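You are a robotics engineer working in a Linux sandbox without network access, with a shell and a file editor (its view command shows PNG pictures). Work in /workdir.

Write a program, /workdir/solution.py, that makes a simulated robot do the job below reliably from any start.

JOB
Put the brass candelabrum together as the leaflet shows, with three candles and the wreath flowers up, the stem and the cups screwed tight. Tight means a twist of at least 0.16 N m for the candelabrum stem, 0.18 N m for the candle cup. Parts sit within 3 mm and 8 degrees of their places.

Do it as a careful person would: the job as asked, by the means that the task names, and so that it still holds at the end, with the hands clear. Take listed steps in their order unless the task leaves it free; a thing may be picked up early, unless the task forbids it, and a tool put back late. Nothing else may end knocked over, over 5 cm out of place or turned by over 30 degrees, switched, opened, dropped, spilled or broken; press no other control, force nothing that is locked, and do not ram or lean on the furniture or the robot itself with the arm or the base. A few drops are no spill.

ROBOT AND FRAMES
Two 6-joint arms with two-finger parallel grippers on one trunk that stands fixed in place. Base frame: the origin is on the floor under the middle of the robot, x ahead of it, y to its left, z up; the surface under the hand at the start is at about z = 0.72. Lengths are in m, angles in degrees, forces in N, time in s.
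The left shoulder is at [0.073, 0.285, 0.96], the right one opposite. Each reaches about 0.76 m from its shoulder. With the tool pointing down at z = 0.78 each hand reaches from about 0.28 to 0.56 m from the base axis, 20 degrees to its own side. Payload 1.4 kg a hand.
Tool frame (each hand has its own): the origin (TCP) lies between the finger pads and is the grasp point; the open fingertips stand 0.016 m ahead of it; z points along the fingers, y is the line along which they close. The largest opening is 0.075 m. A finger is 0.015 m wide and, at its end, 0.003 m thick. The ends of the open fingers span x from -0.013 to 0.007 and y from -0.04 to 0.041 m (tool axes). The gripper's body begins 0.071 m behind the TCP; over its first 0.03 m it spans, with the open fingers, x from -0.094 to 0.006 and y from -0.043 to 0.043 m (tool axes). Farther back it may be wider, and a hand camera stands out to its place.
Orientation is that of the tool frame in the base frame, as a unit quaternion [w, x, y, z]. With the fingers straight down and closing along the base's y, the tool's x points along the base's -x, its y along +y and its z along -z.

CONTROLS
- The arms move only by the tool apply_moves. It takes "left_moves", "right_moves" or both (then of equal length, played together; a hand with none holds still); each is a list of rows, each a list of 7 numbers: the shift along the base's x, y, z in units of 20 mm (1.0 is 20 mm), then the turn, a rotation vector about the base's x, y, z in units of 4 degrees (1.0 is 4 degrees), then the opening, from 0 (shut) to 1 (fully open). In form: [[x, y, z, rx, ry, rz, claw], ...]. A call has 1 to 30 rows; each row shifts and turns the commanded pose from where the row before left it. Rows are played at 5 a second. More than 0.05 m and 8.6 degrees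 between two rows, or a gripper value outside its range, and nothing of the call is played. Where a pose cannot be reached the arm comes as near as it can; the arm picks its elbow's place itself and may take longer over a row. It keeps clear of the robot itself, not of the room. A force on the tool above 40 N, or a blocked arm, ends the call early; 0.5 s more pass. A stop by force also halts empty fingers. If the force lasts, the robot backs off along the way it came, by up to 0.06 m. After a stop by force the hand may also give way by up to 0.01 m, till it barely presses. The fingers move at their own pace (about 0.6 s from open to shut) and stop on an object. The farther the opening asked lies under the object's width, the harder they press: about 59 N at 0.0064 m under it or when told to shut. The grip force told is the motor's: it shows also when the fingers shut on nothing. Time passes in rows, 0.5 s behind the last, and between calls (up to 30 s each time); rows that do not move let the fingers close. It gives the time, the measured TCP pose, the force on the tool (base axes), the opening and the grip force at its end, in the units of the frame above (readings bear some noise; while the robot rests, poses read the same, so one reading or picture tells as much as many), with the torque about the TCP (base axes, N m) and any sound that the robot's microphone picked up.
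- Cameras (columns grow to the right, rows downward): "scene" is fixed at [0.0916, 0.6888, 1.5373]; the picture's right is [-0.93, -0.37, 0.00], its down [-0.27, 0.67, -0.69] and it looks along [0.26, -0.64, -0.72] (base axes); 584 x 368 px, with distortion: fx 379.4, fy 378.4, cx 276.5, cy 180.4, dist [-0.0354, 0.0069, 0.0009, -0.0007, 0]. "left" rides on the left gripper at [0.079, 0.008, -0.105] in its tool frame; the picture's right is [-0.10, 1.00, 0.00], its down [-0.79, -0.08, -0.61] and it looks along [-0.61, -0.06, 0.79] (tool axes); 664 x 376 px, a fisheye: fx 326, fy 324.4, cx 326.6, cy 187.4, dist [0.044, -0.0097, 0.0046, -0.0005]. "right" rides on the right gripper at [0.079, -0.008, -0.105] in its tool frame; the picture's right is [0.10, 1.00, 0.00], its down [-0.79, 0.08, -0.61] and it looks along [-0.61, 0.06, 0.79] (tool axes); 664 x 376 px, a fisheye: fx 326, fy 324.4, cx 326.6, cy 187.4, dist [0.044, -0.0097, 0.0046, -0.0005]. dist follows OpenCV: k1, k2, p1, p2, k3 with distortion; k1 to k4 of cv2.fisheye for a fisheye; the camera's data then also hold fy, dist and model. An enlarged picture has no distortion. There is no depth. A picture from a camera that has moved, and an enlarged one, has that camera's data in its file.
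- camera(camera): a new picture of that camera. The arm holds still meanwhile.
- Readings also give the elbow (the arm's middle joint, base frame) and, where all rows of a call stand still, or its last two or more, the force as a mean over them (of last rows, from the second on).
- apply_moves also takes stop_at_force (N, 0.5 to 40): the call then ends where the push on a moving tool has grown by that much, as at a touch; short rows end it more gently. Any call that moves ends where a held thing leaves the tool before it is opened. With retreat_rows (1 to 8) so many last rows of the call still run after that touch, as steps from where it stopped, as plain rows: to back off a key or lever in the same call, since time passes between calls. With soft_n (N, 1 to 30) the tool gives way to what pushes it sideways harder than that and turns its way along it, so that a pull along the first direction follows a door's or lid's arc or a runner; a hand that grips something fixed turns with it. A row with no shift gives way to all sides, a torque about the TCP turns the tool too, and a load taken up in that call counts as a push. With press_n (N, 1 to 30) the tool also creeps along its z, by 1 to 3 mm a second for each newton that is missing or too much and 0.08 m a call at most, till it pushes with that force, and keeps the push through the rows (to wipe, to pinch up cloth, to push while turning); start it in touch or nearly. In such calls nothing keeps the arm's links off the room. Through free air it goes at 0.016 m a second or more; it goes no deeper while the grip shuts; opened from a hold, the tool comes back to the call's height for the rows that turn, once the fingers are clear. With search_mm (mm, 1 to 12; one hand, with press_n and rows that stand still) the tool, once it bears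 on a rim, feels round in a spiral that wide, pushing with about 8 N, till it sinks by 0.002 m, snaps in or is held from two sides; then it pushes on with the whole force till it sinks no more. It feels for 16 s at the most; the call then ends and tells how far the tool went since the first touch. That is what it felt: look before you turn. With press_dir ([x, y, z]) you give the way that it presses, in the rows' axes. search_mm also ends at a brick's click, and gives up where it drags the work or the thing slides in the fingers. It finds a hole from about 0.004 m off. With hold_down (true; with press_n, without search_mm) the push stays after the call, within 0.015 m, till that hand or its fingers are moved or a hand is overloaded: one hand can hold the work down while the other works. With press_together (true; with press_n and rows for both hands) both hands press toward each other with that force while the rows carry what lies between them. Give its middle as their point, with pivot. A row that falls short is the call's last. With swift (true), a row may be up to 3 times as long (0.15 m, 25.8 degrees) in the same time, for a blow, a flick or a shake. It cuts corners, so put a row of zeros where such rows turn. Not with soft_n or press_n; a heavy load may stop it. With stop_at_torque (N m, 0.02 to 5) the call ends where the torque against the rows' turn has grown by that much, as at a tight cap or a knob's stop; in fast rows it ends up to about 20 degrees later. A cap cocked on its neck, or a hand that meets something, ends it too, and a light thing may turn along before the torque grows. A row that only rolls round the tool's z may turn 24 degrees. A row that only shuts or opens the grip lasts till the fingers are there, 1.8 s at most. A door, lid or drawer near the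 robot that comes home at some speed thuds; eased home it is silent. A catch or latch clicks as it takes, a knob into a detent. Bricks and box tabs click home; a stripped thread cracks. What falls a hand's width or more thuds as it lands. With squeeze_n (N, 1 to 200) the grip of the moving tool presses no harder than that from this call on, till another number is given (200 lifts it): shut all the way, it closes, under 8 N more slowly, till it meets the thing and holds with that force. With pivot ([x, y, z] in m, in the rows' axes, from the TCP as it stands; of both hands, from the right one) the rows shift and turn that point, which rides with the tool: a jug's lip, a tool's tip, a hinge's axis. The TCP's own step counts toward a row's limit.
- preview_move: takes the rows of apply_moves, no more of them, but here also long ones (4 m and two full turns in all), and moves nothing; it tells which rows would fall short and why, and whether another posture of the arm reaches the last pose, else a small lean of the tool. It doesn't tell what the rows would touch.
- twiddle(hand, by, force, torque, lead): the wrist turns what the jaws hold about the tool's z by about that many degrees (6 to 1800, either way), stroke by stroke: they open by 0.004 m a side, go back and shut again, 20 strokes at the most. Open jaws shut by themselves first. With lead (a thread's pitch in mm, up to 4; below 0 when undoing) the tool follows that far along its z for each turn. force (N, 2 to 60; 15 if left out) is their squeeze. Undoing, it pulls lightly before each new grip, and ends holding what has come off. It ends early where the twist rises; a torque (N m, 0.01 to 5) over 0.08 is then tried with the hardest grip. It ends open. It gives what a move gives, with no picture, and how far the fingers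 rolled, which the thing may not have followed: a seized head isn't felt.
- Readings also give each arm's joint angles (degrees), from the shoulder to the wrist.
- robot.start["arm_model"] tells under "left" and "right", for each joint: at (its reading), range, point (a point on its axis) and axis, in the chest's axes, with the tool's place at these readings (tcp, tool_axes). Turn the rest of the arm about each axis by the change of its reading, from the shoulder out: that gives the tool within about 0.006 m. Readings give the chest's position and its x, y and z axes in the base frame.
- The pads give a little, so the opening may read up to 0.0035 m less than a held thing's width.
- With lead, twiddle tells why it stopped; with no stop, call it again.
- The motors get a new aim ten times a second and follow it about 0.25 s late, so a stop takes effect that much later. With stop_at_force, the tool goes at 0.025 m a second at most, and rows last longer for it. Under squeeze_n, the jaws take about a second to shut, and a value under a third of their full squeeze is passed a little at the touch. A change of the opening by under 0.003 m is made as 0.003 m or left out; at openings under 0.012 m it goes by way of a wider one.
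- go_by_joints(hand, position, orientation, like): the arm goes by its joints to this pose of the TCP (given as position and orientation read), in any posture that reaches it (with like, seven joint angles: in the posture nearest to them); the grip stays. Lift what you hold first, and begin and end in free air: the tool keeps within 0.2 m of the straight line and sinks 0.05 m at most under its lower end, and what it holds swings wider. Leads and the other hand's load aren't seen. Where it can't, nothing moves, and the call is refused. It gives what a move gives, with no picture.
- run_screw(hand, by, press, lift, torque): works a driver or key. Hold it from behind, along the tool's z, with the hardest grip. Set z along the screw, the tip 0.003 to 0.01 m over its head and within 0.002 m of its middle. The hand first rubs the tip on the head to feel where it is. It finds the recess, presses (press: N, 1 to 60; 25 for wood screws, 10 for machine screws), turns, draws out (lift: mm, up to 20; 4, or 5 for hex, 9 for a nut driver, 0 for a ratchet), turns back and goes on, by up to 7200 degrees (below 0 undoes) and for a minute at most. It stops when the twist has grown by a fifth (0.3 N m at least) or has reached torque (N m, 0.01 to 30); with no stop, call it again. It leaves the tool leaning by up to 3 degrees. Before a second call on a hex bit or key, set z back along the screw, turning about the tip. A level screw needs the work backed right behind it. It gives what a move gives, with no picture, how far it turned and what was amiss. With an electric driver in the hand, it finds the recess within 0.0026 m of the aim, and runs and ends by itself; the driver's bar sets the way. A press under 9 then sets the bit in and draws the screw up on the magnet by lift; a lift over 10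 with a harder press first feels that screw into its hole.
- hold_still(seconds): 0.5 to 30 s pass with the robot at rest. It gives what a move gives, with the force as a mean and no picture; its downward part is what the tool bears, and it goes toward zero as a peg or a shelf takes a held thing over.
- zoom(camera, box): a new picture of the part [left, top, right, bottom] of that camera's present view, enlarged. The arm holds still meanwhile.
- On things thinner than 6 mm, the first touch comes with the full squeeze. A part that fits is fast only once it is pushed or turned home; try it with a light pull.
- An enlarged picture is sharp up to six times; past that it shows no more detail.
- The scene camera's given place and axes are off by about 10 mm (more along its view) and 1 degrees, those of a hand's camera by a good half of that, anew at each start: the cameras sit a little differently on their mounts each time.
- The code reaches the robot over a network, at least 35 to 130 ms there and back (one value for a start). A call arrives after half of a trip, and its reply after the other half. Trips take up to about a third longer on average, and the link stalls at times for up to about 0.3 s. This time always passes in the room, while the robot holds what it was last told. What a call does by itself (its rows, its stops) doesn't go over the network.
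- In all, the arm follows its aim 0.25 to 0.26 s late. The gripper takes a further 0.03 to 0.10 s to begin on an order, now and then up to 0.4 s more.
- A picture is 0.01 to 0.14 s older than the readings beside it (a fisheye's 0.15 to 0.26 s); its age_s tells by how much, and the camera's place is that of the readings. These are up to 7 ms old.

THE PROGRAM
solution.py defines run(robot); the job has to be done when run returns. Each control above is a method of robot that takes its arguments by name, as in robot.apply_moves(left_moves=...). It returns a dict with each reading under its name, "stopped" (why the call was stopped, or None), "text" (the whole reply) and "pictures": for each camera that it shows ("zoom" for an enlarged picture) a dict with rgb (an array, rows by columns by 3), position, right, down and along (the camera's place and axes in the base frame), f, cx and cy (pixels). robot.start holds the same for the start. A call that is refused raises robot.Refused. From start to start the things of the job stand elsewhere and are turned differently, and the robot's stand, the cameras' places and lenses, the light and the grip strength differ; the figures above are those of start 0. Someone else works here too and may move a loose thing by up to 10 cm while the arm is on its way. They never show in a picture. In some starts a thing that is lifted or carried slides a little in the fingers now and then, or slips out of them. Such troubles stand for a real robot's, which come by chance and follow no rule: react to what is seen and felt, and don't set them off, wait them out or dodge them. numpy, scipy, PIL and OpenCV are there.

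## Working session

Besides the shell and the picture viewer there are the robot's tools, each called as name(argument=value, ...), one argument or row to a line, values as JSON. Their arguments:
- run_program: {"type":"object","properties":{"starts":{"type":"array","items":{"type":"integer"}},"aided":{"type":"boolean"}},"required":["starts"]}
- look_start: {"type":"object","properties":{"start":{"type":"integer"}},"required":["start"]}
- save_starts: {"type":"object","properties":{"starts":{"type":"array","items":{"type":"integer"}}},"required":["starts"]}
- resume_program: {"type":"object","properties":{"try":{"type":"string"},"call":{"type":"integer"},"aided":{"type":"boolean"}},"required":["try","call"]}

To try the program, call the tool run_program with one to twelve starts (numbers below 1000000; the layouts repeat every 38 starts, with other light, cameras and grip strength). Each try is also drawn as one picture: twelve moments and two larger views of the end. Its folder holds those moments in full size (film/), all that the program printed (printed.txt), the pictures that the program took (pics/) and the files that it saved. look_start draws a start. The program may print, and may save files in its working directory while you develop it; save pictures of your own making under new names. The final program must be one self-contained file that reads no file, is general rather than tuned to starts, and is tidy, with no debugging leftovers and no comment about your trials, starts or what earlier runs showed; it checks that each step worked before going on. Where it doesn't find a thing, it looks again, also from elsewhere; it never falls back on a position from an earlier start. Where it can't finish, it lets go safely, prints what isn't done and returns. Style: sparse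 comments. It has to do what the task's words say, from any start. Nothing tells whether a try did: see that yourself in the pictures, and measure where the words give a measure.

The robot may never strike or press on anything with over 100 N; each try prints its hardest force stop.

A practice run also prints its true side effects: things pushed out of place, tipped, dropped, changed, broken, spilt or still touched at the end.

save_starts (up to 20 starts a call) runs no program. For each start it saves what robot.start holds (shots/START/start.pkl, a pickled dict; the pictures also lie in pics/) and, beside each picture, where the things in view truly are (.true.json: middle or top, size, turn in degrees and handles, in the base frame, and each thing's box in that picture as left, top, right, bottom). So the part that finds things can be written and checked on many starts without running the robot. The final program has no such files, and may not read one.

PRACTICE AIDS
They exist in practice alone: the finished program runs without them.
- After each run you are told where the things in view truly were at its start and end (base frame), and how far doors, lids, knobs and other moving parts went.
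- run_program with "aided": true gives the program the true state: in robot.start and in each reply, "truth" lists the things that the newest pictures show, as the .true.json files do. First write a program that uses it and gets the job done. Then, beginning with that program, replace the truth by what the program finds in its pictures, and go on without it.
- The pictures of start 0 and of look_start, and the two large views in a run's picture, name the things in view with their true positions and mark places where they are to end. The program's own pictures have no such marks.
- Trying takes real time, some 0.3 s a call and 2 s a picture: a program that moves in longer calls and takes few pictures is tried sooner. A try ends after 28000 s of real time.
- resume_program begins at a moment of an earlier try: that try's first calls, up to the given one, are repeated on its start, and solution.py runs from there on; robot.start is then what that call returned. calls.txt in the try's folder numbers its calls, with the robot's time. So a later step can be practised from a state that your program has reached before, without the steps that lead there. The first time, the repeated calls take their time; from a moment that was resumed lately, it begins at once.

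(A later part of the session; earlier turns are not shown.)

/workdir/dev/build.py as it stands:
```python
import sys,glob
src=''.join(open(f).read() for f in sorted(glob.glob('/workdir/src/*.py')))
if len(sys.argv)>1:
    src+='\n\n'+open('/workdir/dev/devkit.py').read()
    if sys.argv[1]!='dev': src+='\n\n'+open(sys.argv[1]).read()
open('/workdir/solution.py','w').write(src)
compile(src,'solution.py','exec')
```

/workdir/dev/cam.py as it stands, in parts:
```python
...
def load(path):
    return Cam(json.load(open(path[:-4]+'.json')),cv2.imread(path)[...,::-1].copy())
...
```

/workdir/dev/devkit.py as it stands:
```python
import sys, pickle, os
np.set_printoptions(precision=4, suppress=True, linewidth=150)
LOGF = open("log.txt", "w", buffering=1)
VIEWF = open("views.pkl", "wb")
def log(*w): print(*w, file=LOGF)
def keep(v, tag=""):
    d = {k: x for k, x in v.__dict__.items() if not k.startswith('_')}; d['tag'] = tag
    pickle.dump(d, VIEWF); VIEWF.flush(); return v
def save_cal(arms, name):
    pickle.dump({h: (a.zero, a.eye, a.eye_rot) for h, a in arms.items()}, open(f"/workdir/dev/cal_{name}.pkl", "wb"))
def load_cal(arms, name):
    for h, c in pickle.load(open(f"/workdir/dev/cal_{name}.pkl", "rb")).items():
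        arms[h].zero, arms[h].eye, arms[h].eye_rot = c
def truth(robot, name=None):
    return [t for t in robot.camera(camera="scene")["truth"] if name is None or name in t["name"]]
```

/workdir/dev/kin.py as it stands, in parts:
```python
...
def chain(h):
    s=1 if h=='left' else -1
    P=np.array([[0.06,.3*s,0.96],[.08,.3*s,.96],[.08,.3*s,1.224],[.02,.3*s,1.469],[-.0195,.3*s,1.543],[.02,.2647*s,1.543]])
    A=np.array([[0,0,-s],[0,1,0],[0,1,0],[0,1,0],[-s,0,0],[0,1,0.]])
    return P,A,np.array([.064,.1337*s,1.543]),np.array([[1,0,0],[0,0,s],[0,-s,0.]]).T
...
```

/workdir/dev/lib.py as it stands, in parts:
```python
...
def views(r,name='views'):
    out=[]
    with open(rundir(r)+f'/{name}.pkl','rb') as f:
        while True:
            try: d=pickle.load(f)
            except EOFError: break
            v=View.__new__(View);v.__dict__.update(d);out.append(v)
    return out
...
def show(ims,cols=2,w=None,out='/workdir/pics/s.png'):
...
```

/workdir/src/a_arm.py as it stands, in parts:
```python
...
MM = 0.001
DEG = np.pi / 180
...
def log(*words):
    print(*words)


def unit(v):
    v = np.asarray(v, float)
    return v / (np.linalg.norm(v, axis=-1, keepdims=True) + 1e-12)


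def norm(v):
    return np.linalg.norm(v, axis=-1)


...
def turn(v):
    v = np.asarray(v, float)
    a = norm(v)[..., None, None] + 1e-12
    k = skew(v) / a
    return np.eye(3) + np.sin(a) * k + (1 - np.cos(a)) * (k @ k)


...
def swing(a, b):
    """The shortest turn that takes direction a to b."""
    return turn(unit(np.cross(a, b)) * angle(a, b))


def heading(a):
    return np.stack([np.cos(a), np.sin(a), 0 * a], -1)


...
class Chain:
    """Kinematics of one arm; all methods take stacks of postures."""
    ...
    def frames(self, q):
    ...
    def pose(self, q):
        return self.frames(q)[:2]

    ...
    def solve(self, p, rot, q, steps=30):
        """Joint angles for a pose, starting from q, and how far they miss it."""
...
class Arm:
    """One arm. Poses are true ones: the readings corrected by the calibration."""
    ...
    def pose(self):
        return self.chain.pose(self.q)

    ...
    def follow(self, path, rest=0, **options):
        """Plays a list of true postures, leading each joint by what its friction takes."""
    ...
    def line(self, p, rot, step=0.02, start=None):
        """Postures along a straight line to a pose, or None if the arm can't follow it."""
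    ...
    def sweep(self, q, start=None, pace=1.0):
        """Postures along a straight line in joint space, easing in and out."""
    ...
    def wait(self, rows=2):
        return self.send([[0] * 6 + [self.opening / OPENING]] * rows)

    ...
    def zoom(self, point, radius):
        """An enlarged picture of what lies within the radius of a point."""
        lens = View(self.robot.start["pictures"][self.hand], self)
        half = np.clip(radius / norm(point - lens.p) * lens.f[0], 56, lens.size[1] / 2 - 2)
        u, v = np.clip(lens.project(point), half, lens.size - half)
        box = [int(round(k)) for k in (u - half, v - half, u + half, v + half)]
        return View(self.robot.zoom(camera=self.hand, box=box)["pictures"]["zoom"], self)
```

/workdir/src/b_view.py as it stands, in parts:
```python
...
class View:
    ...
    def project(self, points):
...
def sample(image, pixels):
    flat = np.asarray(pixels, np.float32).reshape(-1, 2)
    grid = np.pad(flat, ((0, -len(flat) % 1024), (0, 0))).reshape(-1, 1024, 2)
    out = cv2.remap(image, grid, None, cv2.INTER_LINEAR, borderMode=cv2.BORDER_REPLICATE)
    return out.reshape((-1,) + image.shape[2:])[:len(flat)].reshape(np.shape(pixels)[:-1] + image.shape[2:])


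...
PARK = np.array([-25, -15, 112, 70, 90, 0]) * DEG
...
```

View /workdir/pics/s.png

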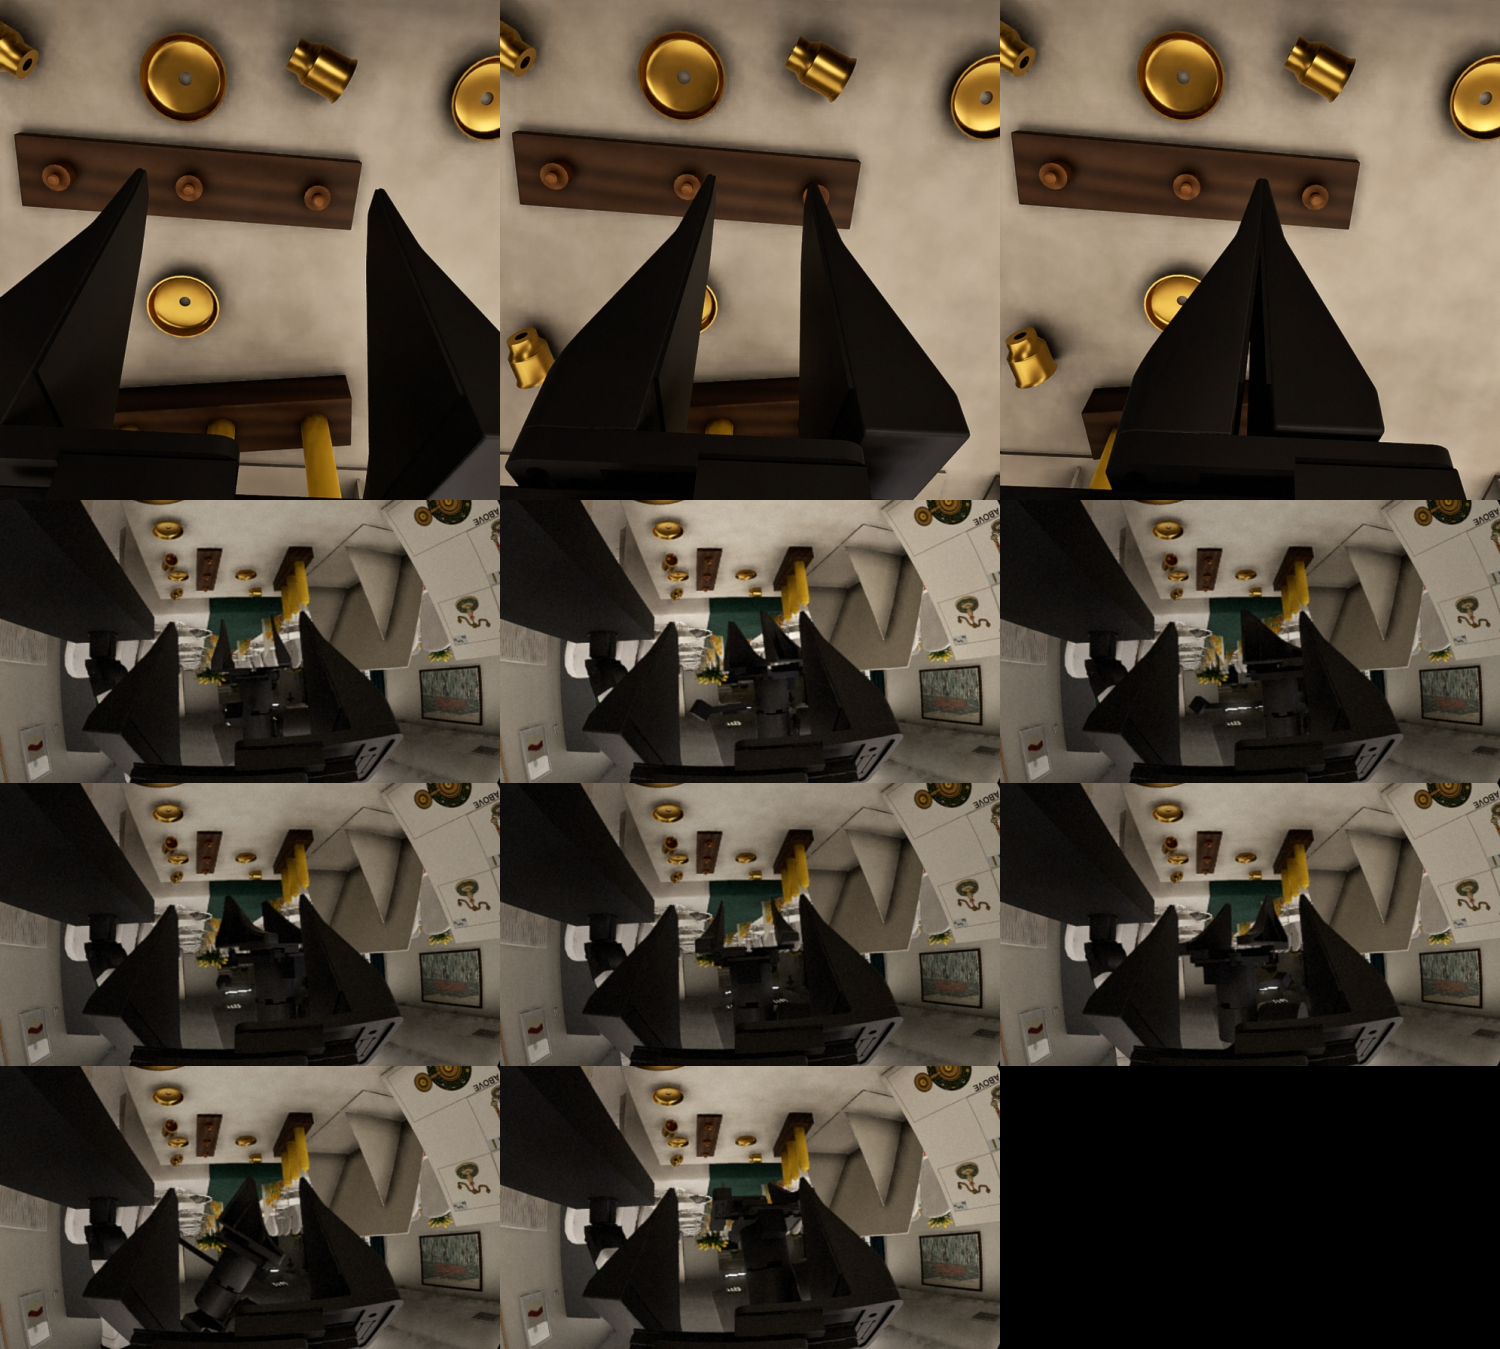

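```bash
cd /workdir; cat > dev/e2.py <<'E'
BOX=np.array(list(itertools.product([-.094,.1],[-.05,.05],[-.14,-.08]))+[[0,.04,.016],[0,-.04,.016]])
def viewq(a,t,az,el,dist,zmin=.755,spread=12,xmax=.56,extra=None):
    rng=np.random.default_rng(0);n=600
    A=(az+rng.normal(0,spread,n))*DEG;E=(el+rng.normal(0,4,n))*DEG;D=dist*rng.uniform(.9,1.15,n)
    d=heading(A)*np.cos(E)[:,None]-Z*np.sin(E)[:,None]
    own=unit(np.c_[rng.normal(0,.05,n),rng.uniform(-.38,-.1,n),np.ones(n)])
    rot=np.array([swing(o,k) for o,k in zip(own,d)]);rot=turn(d*rng.uniform(-np.pi,np.pi,(n,1)))@rot@a.eye_rot.T
    p=t-d*D[:,None]-rot@a.eye
    q,m=a.chain.solve(p,rot,np.array([20,20,100,40,90,0])*DEG)
    B=p[:,None]+BOX@np.swapaxes(rot,1,2)
    ok=(m<1e-4)&(B[...,2].min(1)>zmin)&(B[...,0].max(1)<xmax)&(B[...,0].min(1)>.08)&(a.chain.frames(q)[2][:,3:,2].min(1)>zmin+.06)
    c=np.where(ok,abs(A/DEG-az)/spread+abs(E/DEG-el)/4+norm(q-np.array([20,20,100,40,90,0])*DEG),99);i=c.argmin()
    log('view',t,ok.sum(),np.round(q[i]/DEG),A[i]/DEG,E[i]/DEG,B[i].min(0),B[i].max(0))
    return q[i] if ok[i] else None
def via(a,q):
    for qq in(a.q,q):
        p,r=a.chain.pose(qq);path=a.line(p+Z*max(0,.93-p[2]),r,start=qq)
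        if qq is q:
            top=q if path is None else path[-1]
            a.follow(a.sweep(top));a.follow(a.sweep(q),rest=3)
        elif path is not None: a.follow(path)
    log(a.reply['stopped'])
def run(robot):
    arms={h:Arm(robot,h) for h in('left','right')};L,R=arms.values()
    load_cal(arms,'%.4f'%robot.start['pictures']['scene']['position'][0])
    for a in arms.values(): a.follow(a.sweep(PARK))
    for roll in(0,90):
        z=unit([.75,.66,-.1]);x=turn(z*(roll*DEG))@unit(np.cross(z,Z));rot=np.array([x,np.cross(z,x),z]).T
        for s in(1,-1):
            q,m=R.chain.solve(np.array([.46,.06,.89]),rot@np.diag([s,s,1]),np.array([20,20,120,0,60,0])*DEG);log(np.round(q/DEG),m)
            if m<1e-4:
                R.follow(R.sweep(q),rest=2)
                t=R.p+R.rot@[0,0,-.07];ql=viewq(L,t,-80,55,.3,zmin=.98,spread=30)
                if ql is not None:
                    L.follow(L.sweep(ql),rest=2);R.wait();v=L.zoom(t,.14);v.other=R.q;keep(v,'other');L.follow(L.sweep(PARK))
                break
    R.follow(R.sweep(PARK))
    for a,t,az,el,dist,rad,tag in[(L,[.278,.26,.734],0,80,.2,.06,'stem'),(L,[.232,.021,.738],-90,20,.22,.07,'foot'),(L,[.232,.021,.738],-60,70,.22,.07,'foot'),
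        (L,[.447,.319,.775],75,20,.26,.11,'arm'),(L,[.447,.319,.775],45,50,.26,.11,'arm'),(L,[.447,.319,.79],75,15,.2,.04,'hub'),(L,[.407,.115,.73],-45,25,.22,.07,'wreath'),
        (R,[.232,-.409,.734],0,80,.18,.03,'cup'),(R,[.232,-.409,.734],-119,30,.18,.03,'cup'),(R,[.232,-.409,.734],61,30,.18,.03,'cup'),(R,[.236,-.103,.726],90,22,.19,.03,'pan'),(R,[.508,-.263,.783],0,20,.24,.07,'candle')]:
        q=viewq(a,np.array(t),az,el,dist)
        if q is not None: via(a,q);keep(a.zoom(np.array(t),rad),tag)
        if tag=='wreath': via(L,PARK)
E
python3 dev/build.py dev/e2.py
```

```text
(no output)
```

run_program(
  starts=[1],
)

```text
start 1: the program ran to its end; ended at 152 s after 65 calls; force stops 0; side effects: none; picture: runs/010_start1/film.png
truly, at the start (base frame, m): candelabrum foot middle [0.232, 0.021, 0.738], turned 5.0 degrees; box wreath middle [0.407, 0.115, 0.73], turned -168.0 degrees; cross arm middle [0.447, 0.319, 0.771], turned -17.0 degrees; drip pan middle [0.406, -0.298, 0.726], turned -157.0 degrees; table candle middle [0.498, -0.189, 0.783], turned -82.0 degrees; drip pan middle [0.236, -0.103, 0.726], turned 114.0 degrees; table candle middle [0.508, -0.263, 0.783], turned -82.0 degrees; drip pan middle [0.241, -0.301, 0.726], turned -116.0 degrees; table candle middle [0.519, -0.337, 0.783], turned -82.0 degrees; candelabrum stem middle [0.278, 0.26, 0.734], turned 150.0 degrees; candle cup middle [0.226, -0.218, 0.734], turned -113.0 degrees; candle cup middle [0.232, -0.409, 0.734], turned 61.0 degrees; candle cup middle [0.456, -0.412, 0.734], turned -166.0 degrees; drip pan board middle [0.31, -0.295, 0.731], turned -90.0 degrees; candle block middle [0.508, -0.263, 0.733], turned -82.0 degrees; rattle leaflet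 middle [0.671, -0.26, 0.853], turned 90.0 degrees
truly, at the end (base frame, m): candelabrum foot middle [0.232, 0.021, 0.738], turned 5.0 degrees; box wreath middle [0.407, 0.115, 0.73], turned -168.0 degrees; cross arm middle [0.447, 0.319, 0.771], turned -17.0 degrees; drip pan middle [0.406, -0.298, 0.726], turned -157.0 degrees; table candle middle [0.498, -0.189, 0.783], turned -82.0 degrees; drip pan middle [0.236, -0.103, 0.726], turned 114.0 degrees; table candle middle [0.508, -0.263, 0.783], turned -82.0 degrees; drip pan middle [0.241, -0.301, 0.726], turned -116.0 degrees; table candle middle [0.519, -0.337, 0.783], turned -82.0 degrees; candelabrum stem middle [0.278, 0.26, 0.734], turned 150.0 degrees; candle cup middle [0.226, -0.218, 0.734], turned -113.0 degrees; candle cup middle [0.232, -0.409, 0.734], turned 61.0 degrees; candle cup middle [0.456, -0.412, 0.734], turned -166.0 degrees; candle block middle [0.508, -0.263, 0.733], turned -82.0 degrees; drip pan board middle [0.31, -0.295, 0.731], turned -90.0 degrees; grooved post middle [0.32, 0.52, 0.784], turned 0.0 degrees
```

```bash
cd /workdir; cat runs/010*/log.txt | grep -v None | cut -c1-120; cd dev; cat > t7.py <<'E'
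from lib import *
V=views('010');print([v.tag for v in V])
show([v.rgb for v in V],4,400)
E
python3 t7.py
```

```text
[ 49.  45. 127. -76.  98. -89.] 2.6761848271701716e-08
view [0.4079 0.0125 0.8959] 168 [ 39.  12.  71.  75.  85. -58.] -77.40142211034373 55.03544531043407 [0.2724 0.0116 1.04
[ 42.  36. 127. -67.  91.   0.] 4.638928160880058e-08
view [0.4065 0.0142 0.8948] 171 [ 39.  11.  72.  75.  85. -58.] -77.40142211034373 55.03544531043407 [0.271  0.0133 1.04
view [0.278 0.26  0.734] 469 [ 12.  30. 114.  53.  88.   6.] 0.4959117521669231 79.9283327357801 [0.2089 0.1774 0.794 ] 
view [0.232 0.021 0.738] 115 [ 20.  26. 133.  25.  39. -37.] -88.52947085356752 19.622151325322747 [0.1616 0.093  0.7561
view [0.232 0.021 0.738] 335 [60. 33. 97. 57. 88.  1.] -59.504088247833074 69.9283327357801 [ 0.1263 -0.0965  0.8165] [0
view [0.447 0.319 0.775] 65 [ 23.  31. 102.  48. 134.  98.] 74.91346368409492 20.93851801470104 [0.3431 0.0532 0.8229] [
view [0.447 0.319 0.775] 432 [ 24.  38.  81.  71. 127.  21.] 44.76147586749487 50.21766347648158 [0.2952 0.1041 0.8603] 
view [0.447 0.319 0.79 ] 101 [ 18.  30. 107.  37. 139.  91.] 74.91346368409492 15.938518014701039 [0.3549 0.0965 0.8036]
view [0.407 0.115 0.73 ] 132 [ 14.  15. 143.  -9.  63. -12.] -44.504088247833074 24.92833273578011 [0.1984 0.121  0.7701
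view [ 0.232 -0.409  0.734] 358 [-28.  30. 118.  49.  96.  -9.] 0.4959117521669231 79.9283327357801 [ 0.1659 -0.5073  0.
view [ 0.232 -0.409  0.734] 69 [ -8.  21. 131.  51. 117. 106.] -117.52947085356753 29.622151325322744 [ 0.2145 -0.4328  
view [ 0.232 -0.409  0.734] 33 [ -54.   30.  118.   63.   60. -103.] 60.761475867494866 30.217663476481587 [ 0.0973 -0.6
view [ 0.236 -0.103  0.726] 56 [ 16.  18. 142.  17.  45. -59.] 94.33504498372052 22.289069845993282 [ 0.1911 -0.3221  0.
view [ 0.508 -0.263  0.783] 320 [  8.  -1. 147. -16.  95.   4.] 1.6584036377798559 19.942544964965652 [ 0.2419 -0.3171  
['other', 'other', 'stem', 'foot', 'foot', 'arm', 'arm', 'hub', 'wreath', 'cup', 'cup', 'cup', 'pan', 'candle']
```

View /workdir/pics/s.png

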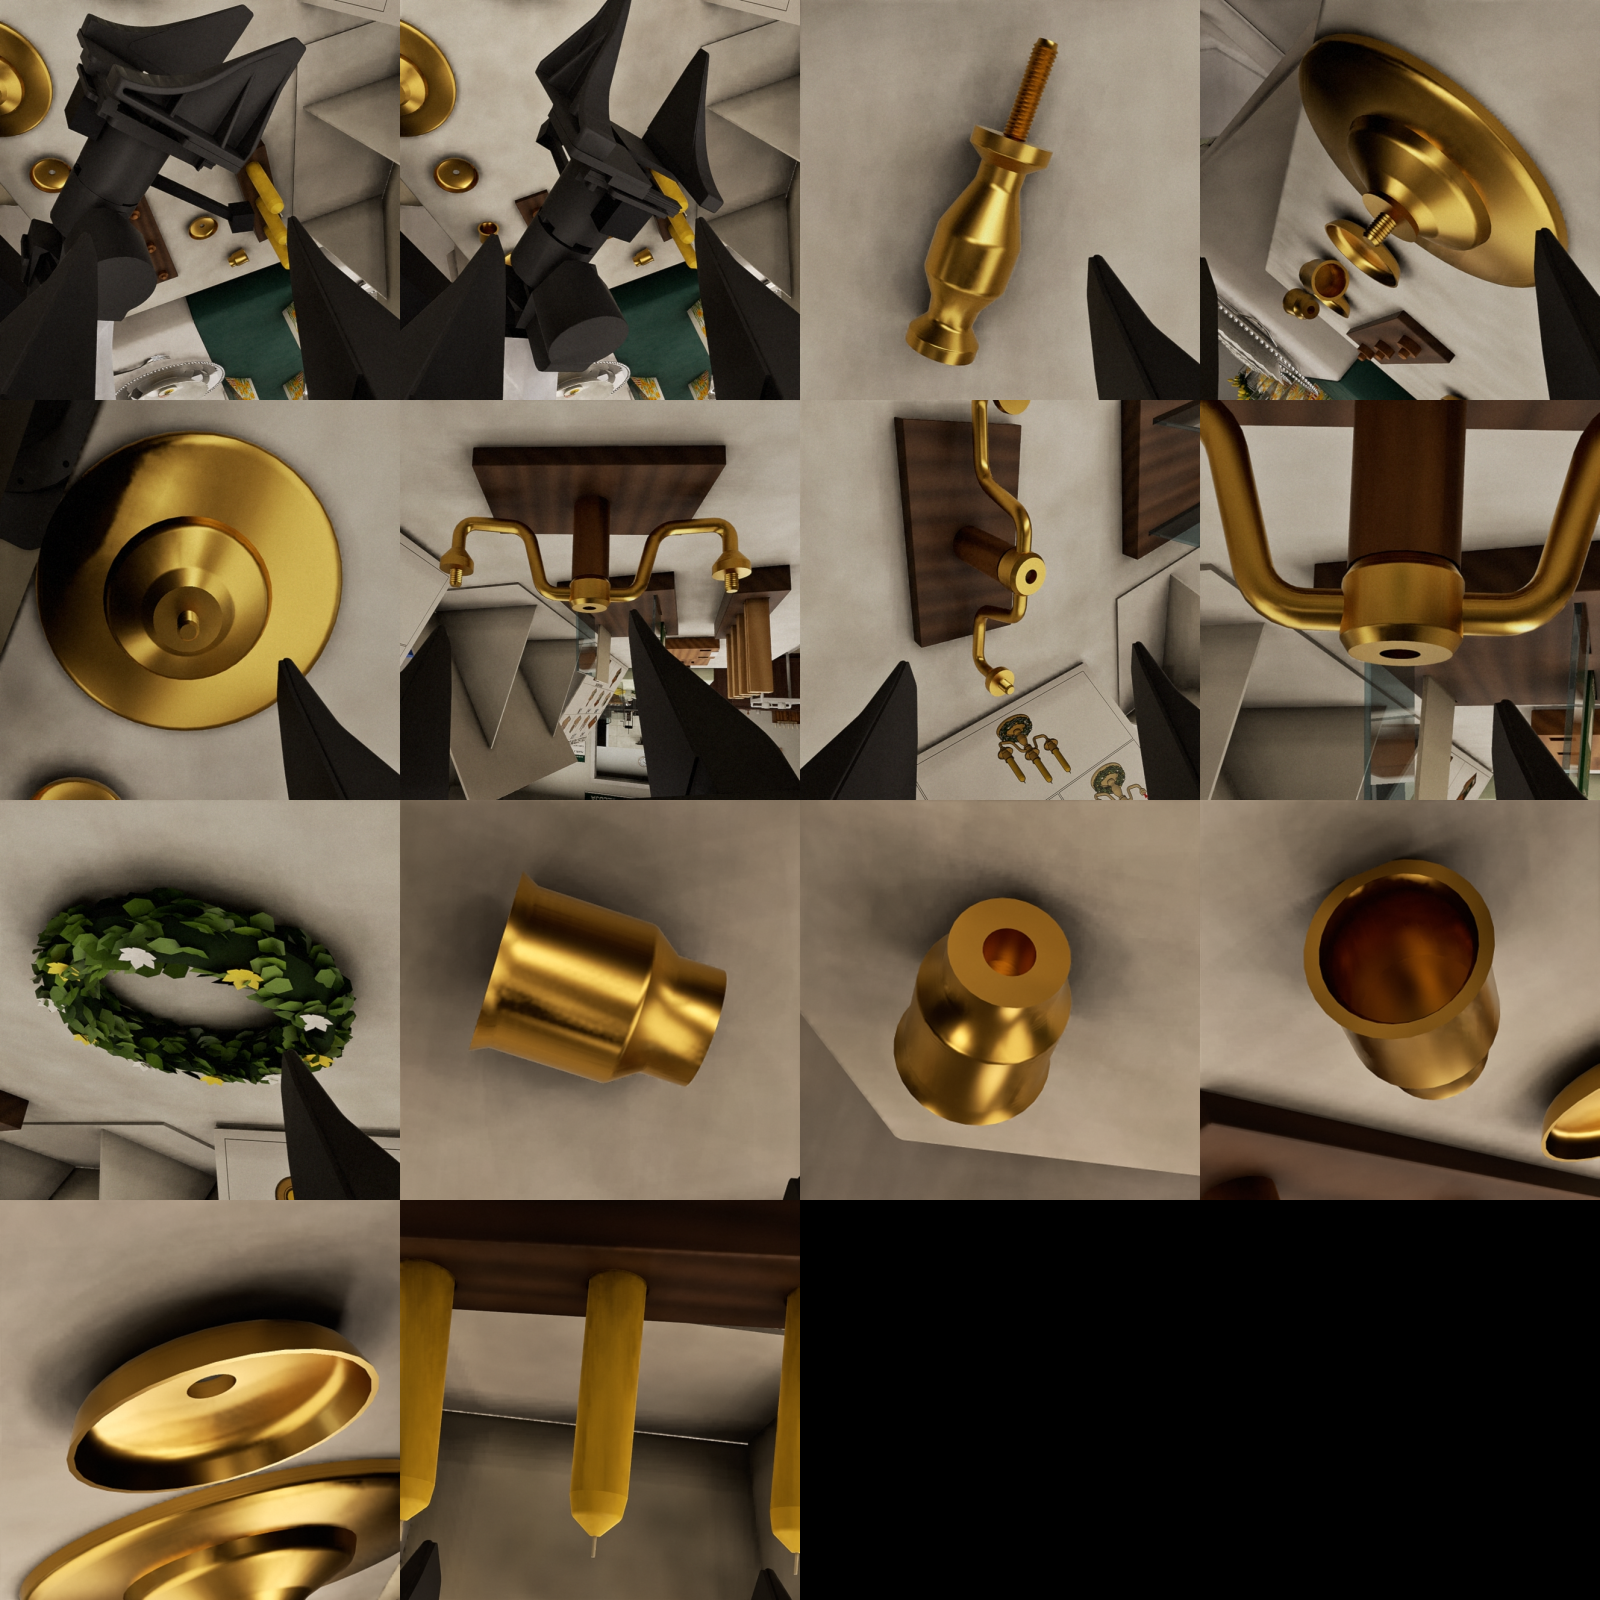

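```bash
cd /workdir/dev; cat >> lib.py <<'E'
def rect(v,o,u,w,ur,wr,s,grid=5,gamma=1):
    """plane o+a*u+b*w, ranges in mm, s px/mm"""
    a,b=np.meshgrid(np.arange(ur[0],ur[1],1/s),np.arange(wr[1],wr[0],-1/s))
    im=sample(v.rgb,v.project(np.array(o)+MM*(a[...,None]*np.array(u)+b[...,None]*np.array(w))))
    im=(255*(im/255.)**gamma).astype(np.uint8);g=im.copy()
    for k in range(-400,400,grid):
        x=int(round((k-ur[0])*s));y=int(round((wr[1]-k)*s))
        cv2.line(g,(x,0),(x,im.shape[0]),(0,255,255));cv2.line(g,(0,y),(im.shape[1],y),(0,255,255))
    im=cv2.addWeighted(im,.72,g,.28,0)
    for k in range(-400,400,2*grid):
        cv2.putText(im,str(k),(int((k-ur[0])*s)-6,10),0,.35,(255,0,255));cv2.putText(im,str(k),(0,int((wr[1]-k)*s)+4),0,.35,(255,0,255))
    return im
E
cat > t8.py <<'E'
from lib import *
V=views('010');c=Chain(-1)
p,r=c.pose(V[0].other);a=rect(V[0],p,r[:,0],r[:,2],(-130,130),(-240,30),2.7,10,.5);print((V[0].p-p)@r)
p,r=c.pose(V[1].other);b=rect(V[1],p+r[:,0]*-.044,r[:,1],r[:,2],(-130,130),(-240,30),2.7,10,.5);print((V[1].p-p)@r)
show([a,b],2)
E
python3 t8.py
```

```text
[-0.1612 -0.2628 -0.0122]
[-0.2652  0.1581 -0.0116]
```

View /workdir/pics/s.png

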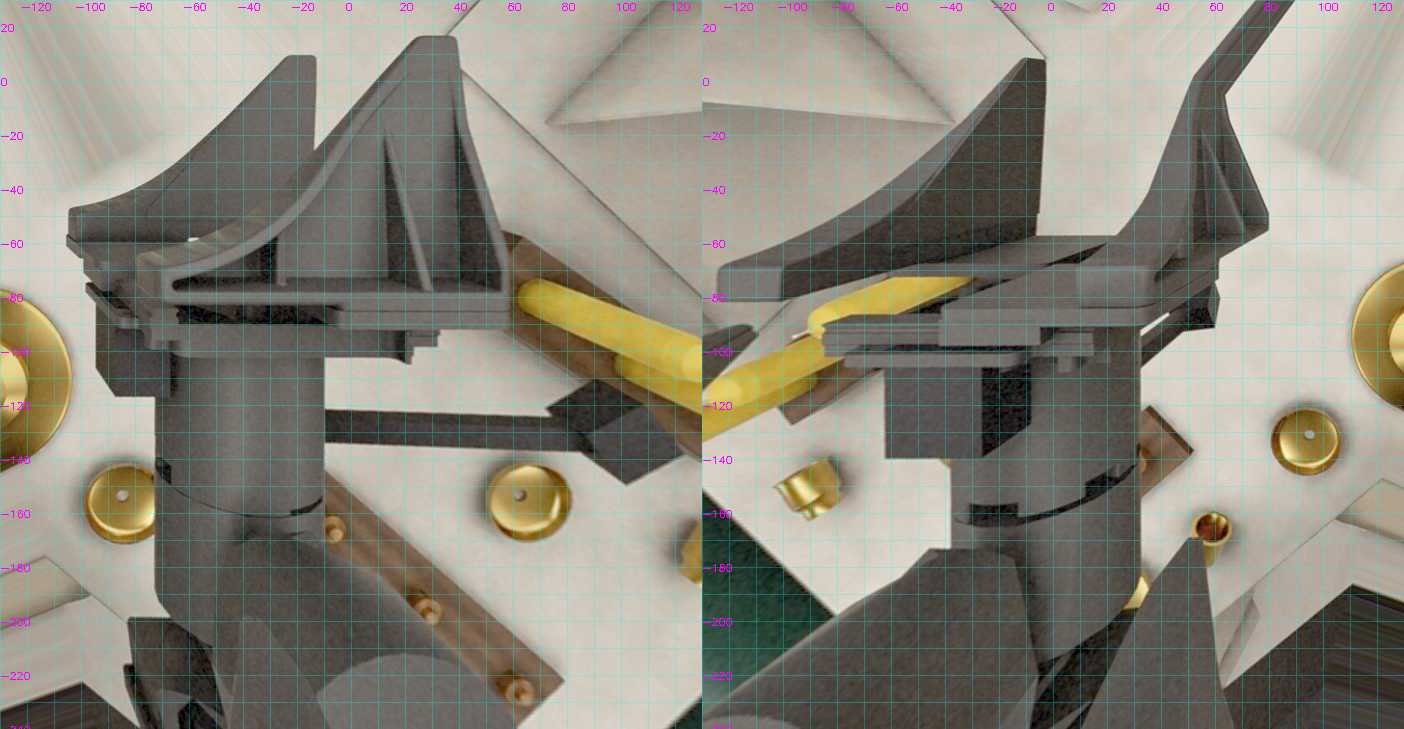

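```bash
cd /workdir/dev; cat > t8.py <<'E'
from lib import *
V=views('010')
def side(v,o,ax,rr,zr,s,g=2):
    o=np.array(o);u=unit(np.cross(ax,v.p-o-ax*np.mean(zr)*MM));print(v.tag,'cam in (u,ax,n)',(v.p-o)@np.array([u,ax,np.cross(u,ax)]).T)
    return rect(v,o,u,ax,rr,zr,s,g,.75)
a=side(V[2],[.278,.26,.7345],-heading(np.array(150*DEG))*-1,(-22,22),(-58,58),8)
b=side(V[9],[.232,-.409,.7345],heading(np.array(61*DEG)),(-22,22),(-24,24),12)
c=side(V[13],[.508,-.263,.72],Z,(-20,20),(20,136),8)
d=side(V[7],[.447,.319,.72],Z,(-22,22),(52,84),12)
H=a.shape[0];bd=np.vstack([b,d])[:H+40];pad=lambda i:np.pad(i,((0,H+40-i.shape[0]),(0,0),(0,0)))
show([np.hstack([pad(a),pad(bd),pad(c)])],1)
E
python3 t8.py
```

```text
stem cam in (u,ax,n) [-0.      0.0308  0.2006]
cup cam in (u,ax,n) [-0.     -0.0169  0.1842]
candle cam in (u,ax,n) [0.     0.1435 0.2208]
hub cam in (u,ax,n) [-0.      0.1209  0.1742]
```

View /workdir/pics/s.png

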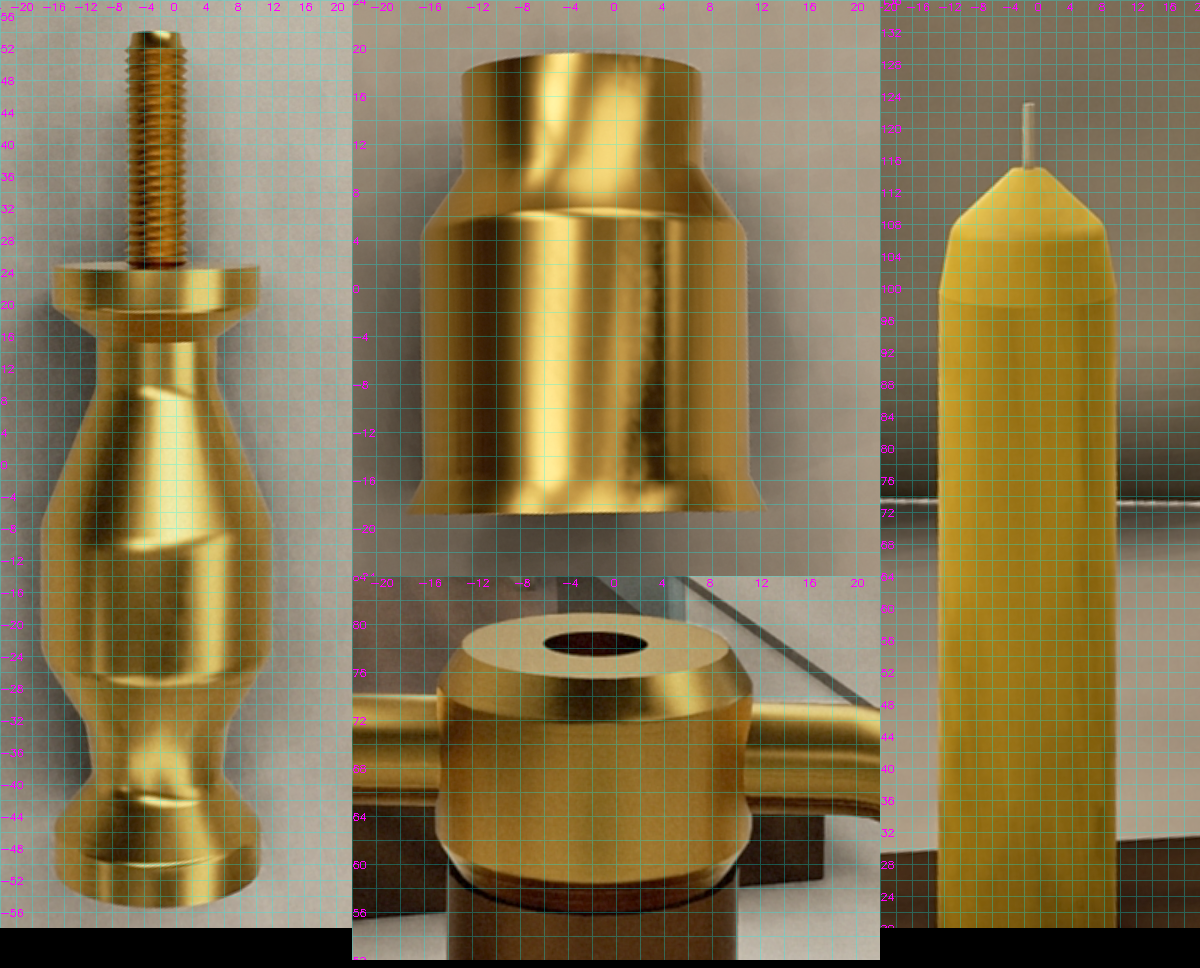

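```bash
cd /workdir/dev; cat > t8.py <<'E'
from lib import *
V=views('010')
def side(v,o,ax,rr,zr,s,g=2,u=None):
    o=np.array(o);u=unit(np.cross(ax,v.p-o-ax*np.mean(zr)*MM)) if u is None else u;print(v.tag,'cam in (u,ax,n)',(v.p-o)@np.array([u,ax,np.cross(u,ax)]).T)
    return rect(v,o,u,ax,rr,zr,s,g,.75)
a=side(V[5],[.447,.319,.72],Z,(-108,108),(10,90),6.5,5,heading(np.array(-17*DEG)))
b=side(V[3],[.232,.021,.72],Z,(-66,66),(-16,44),10.6)
c=side(V[12],[.236,-.103,.72],Z,(-32,32),(-10,24),11)
d=rect(V[4],[.232,.021,.724],X,Y,(-70,70),(-70,70),2.67,10)
e=rect(views('010')[8],[.407,.115,.73],X,Y,(-70,70),(-70,70),2.3,10)
W=a.shape[1];pad=lambda i,H=None:np.pad(i,((0,(H or i.shape[0])-i.shape[0]),(0,0 if H else W-i.shape[1]),(0,0)))
show([np.vstack([a,pad(b),pad(np.hstack([pad(c,380),pad(d,380),pad(e,380)]))])],1)
E
python3 t8.py
```

```text
arm cam in (u,ax,n) [0.0071 0.1412 0.2197]
foot cam in (u,ax,n) [-0.      0.0989  0.2267]
pan cam in (u,ax,n) [-0.      0.0762  0.1753]
```

View /workdir/pics/s.png

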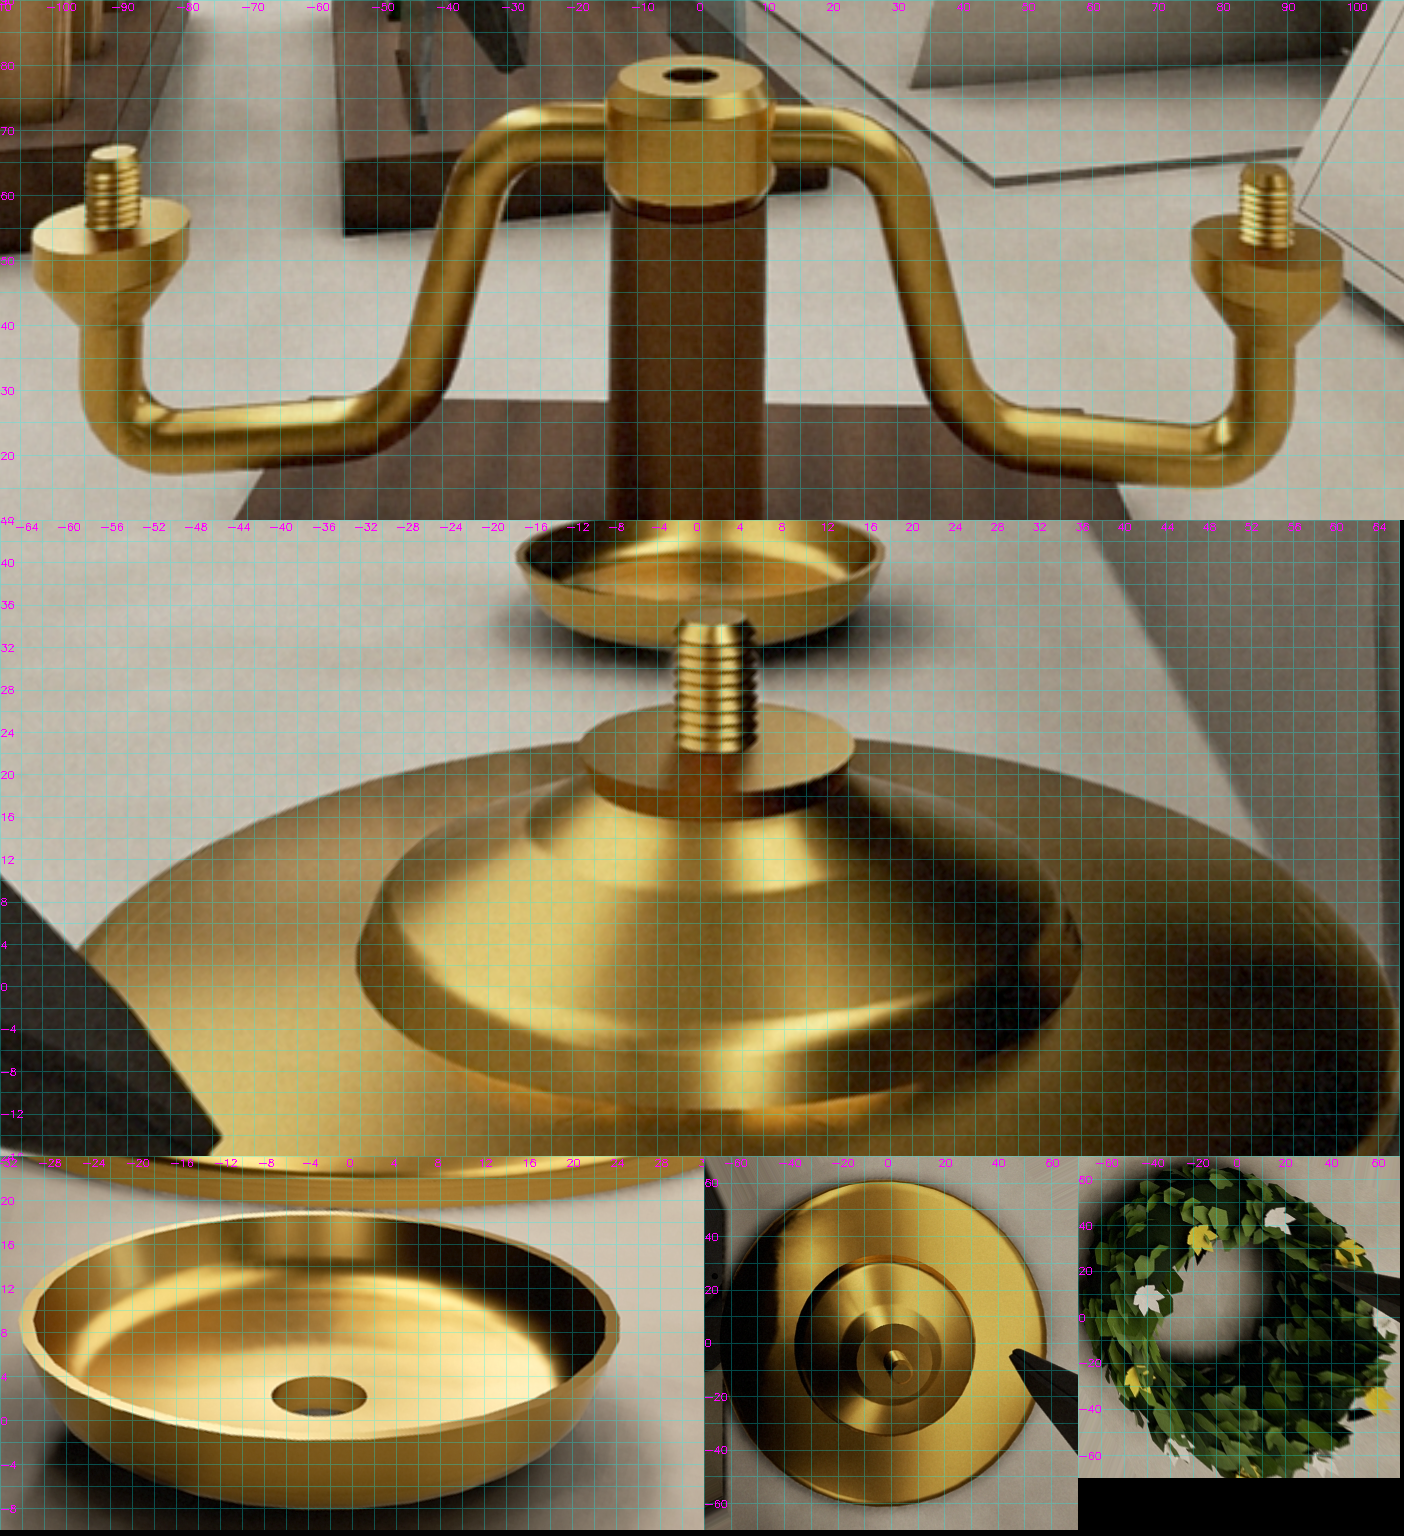

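```bash
cd /workdir
cd dev; cat > t9.py <<'E'
from lib import *
out=[];W=[]
for s in range(40):
    d=pickle.load(open(f'../shots/{s}/start.pkl','rb'))
    for h in('left','right'):
        im=cv2.GaussianBlur(d['pictures'][h]['rgb'].astype(np.float32),(0,0),.8);L=np.log(im+6);u=L[...,0]-L[...,2];v=L[...,1]-(L[...,0]+L[...,2])/2
        m=im.min(-1)>np.percentile(im.min(-1),70);W.append([np.median(u[m]),np.median(v[m]),np.median(im[m]),np.std((d['pictures'][h]['rgb']-im)[m])])
W=np.array(W);print(W.min(0),W.max(0),W.mean(0))
V=views('010')
for v in [V[k] for k in(3,4,5,9,12,13)]+views('009')[17:19]:
    im=cv2.GaussianBlur(v.rgb.astype(np.float32),(0,0),.8);L=np.log(im+6);u=L[...,0]-L[...,2];w=L[...,1]-L[...,2];m=(im.min(-1)>np.percentile(im.min(-1),70))
    print(v.hand,v.tag,np.median(u[m]),np.median(w[m]))
    out.append(cv2.applyColorMap(np.clip((w-np.median(w[m]))/1.2*255,0,255).astype(np.uint8),cv2.COLORMAP_TURBO)[...,::-1])
show(out,3,480)
E
python3 t9.py
```

```text
[  0.008   -0.0033 148.3153   1.0554] [  0.2421   0.0354 228.1621   4.5547] [  0.1322   0.0166 177.9175   2.2021]
left foot 0.17950964 0.109250546
left foot 0.17961359 0.11245203
left arm 0.17119312 0.10804939
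right cup 0.2884922 0.16918373
right pan 0.24927044 0.14260244
right candle 0.36844683 0.21843052
right survey 0.26215935 0.15090466
right survey 0.23923683 0.14186811
```

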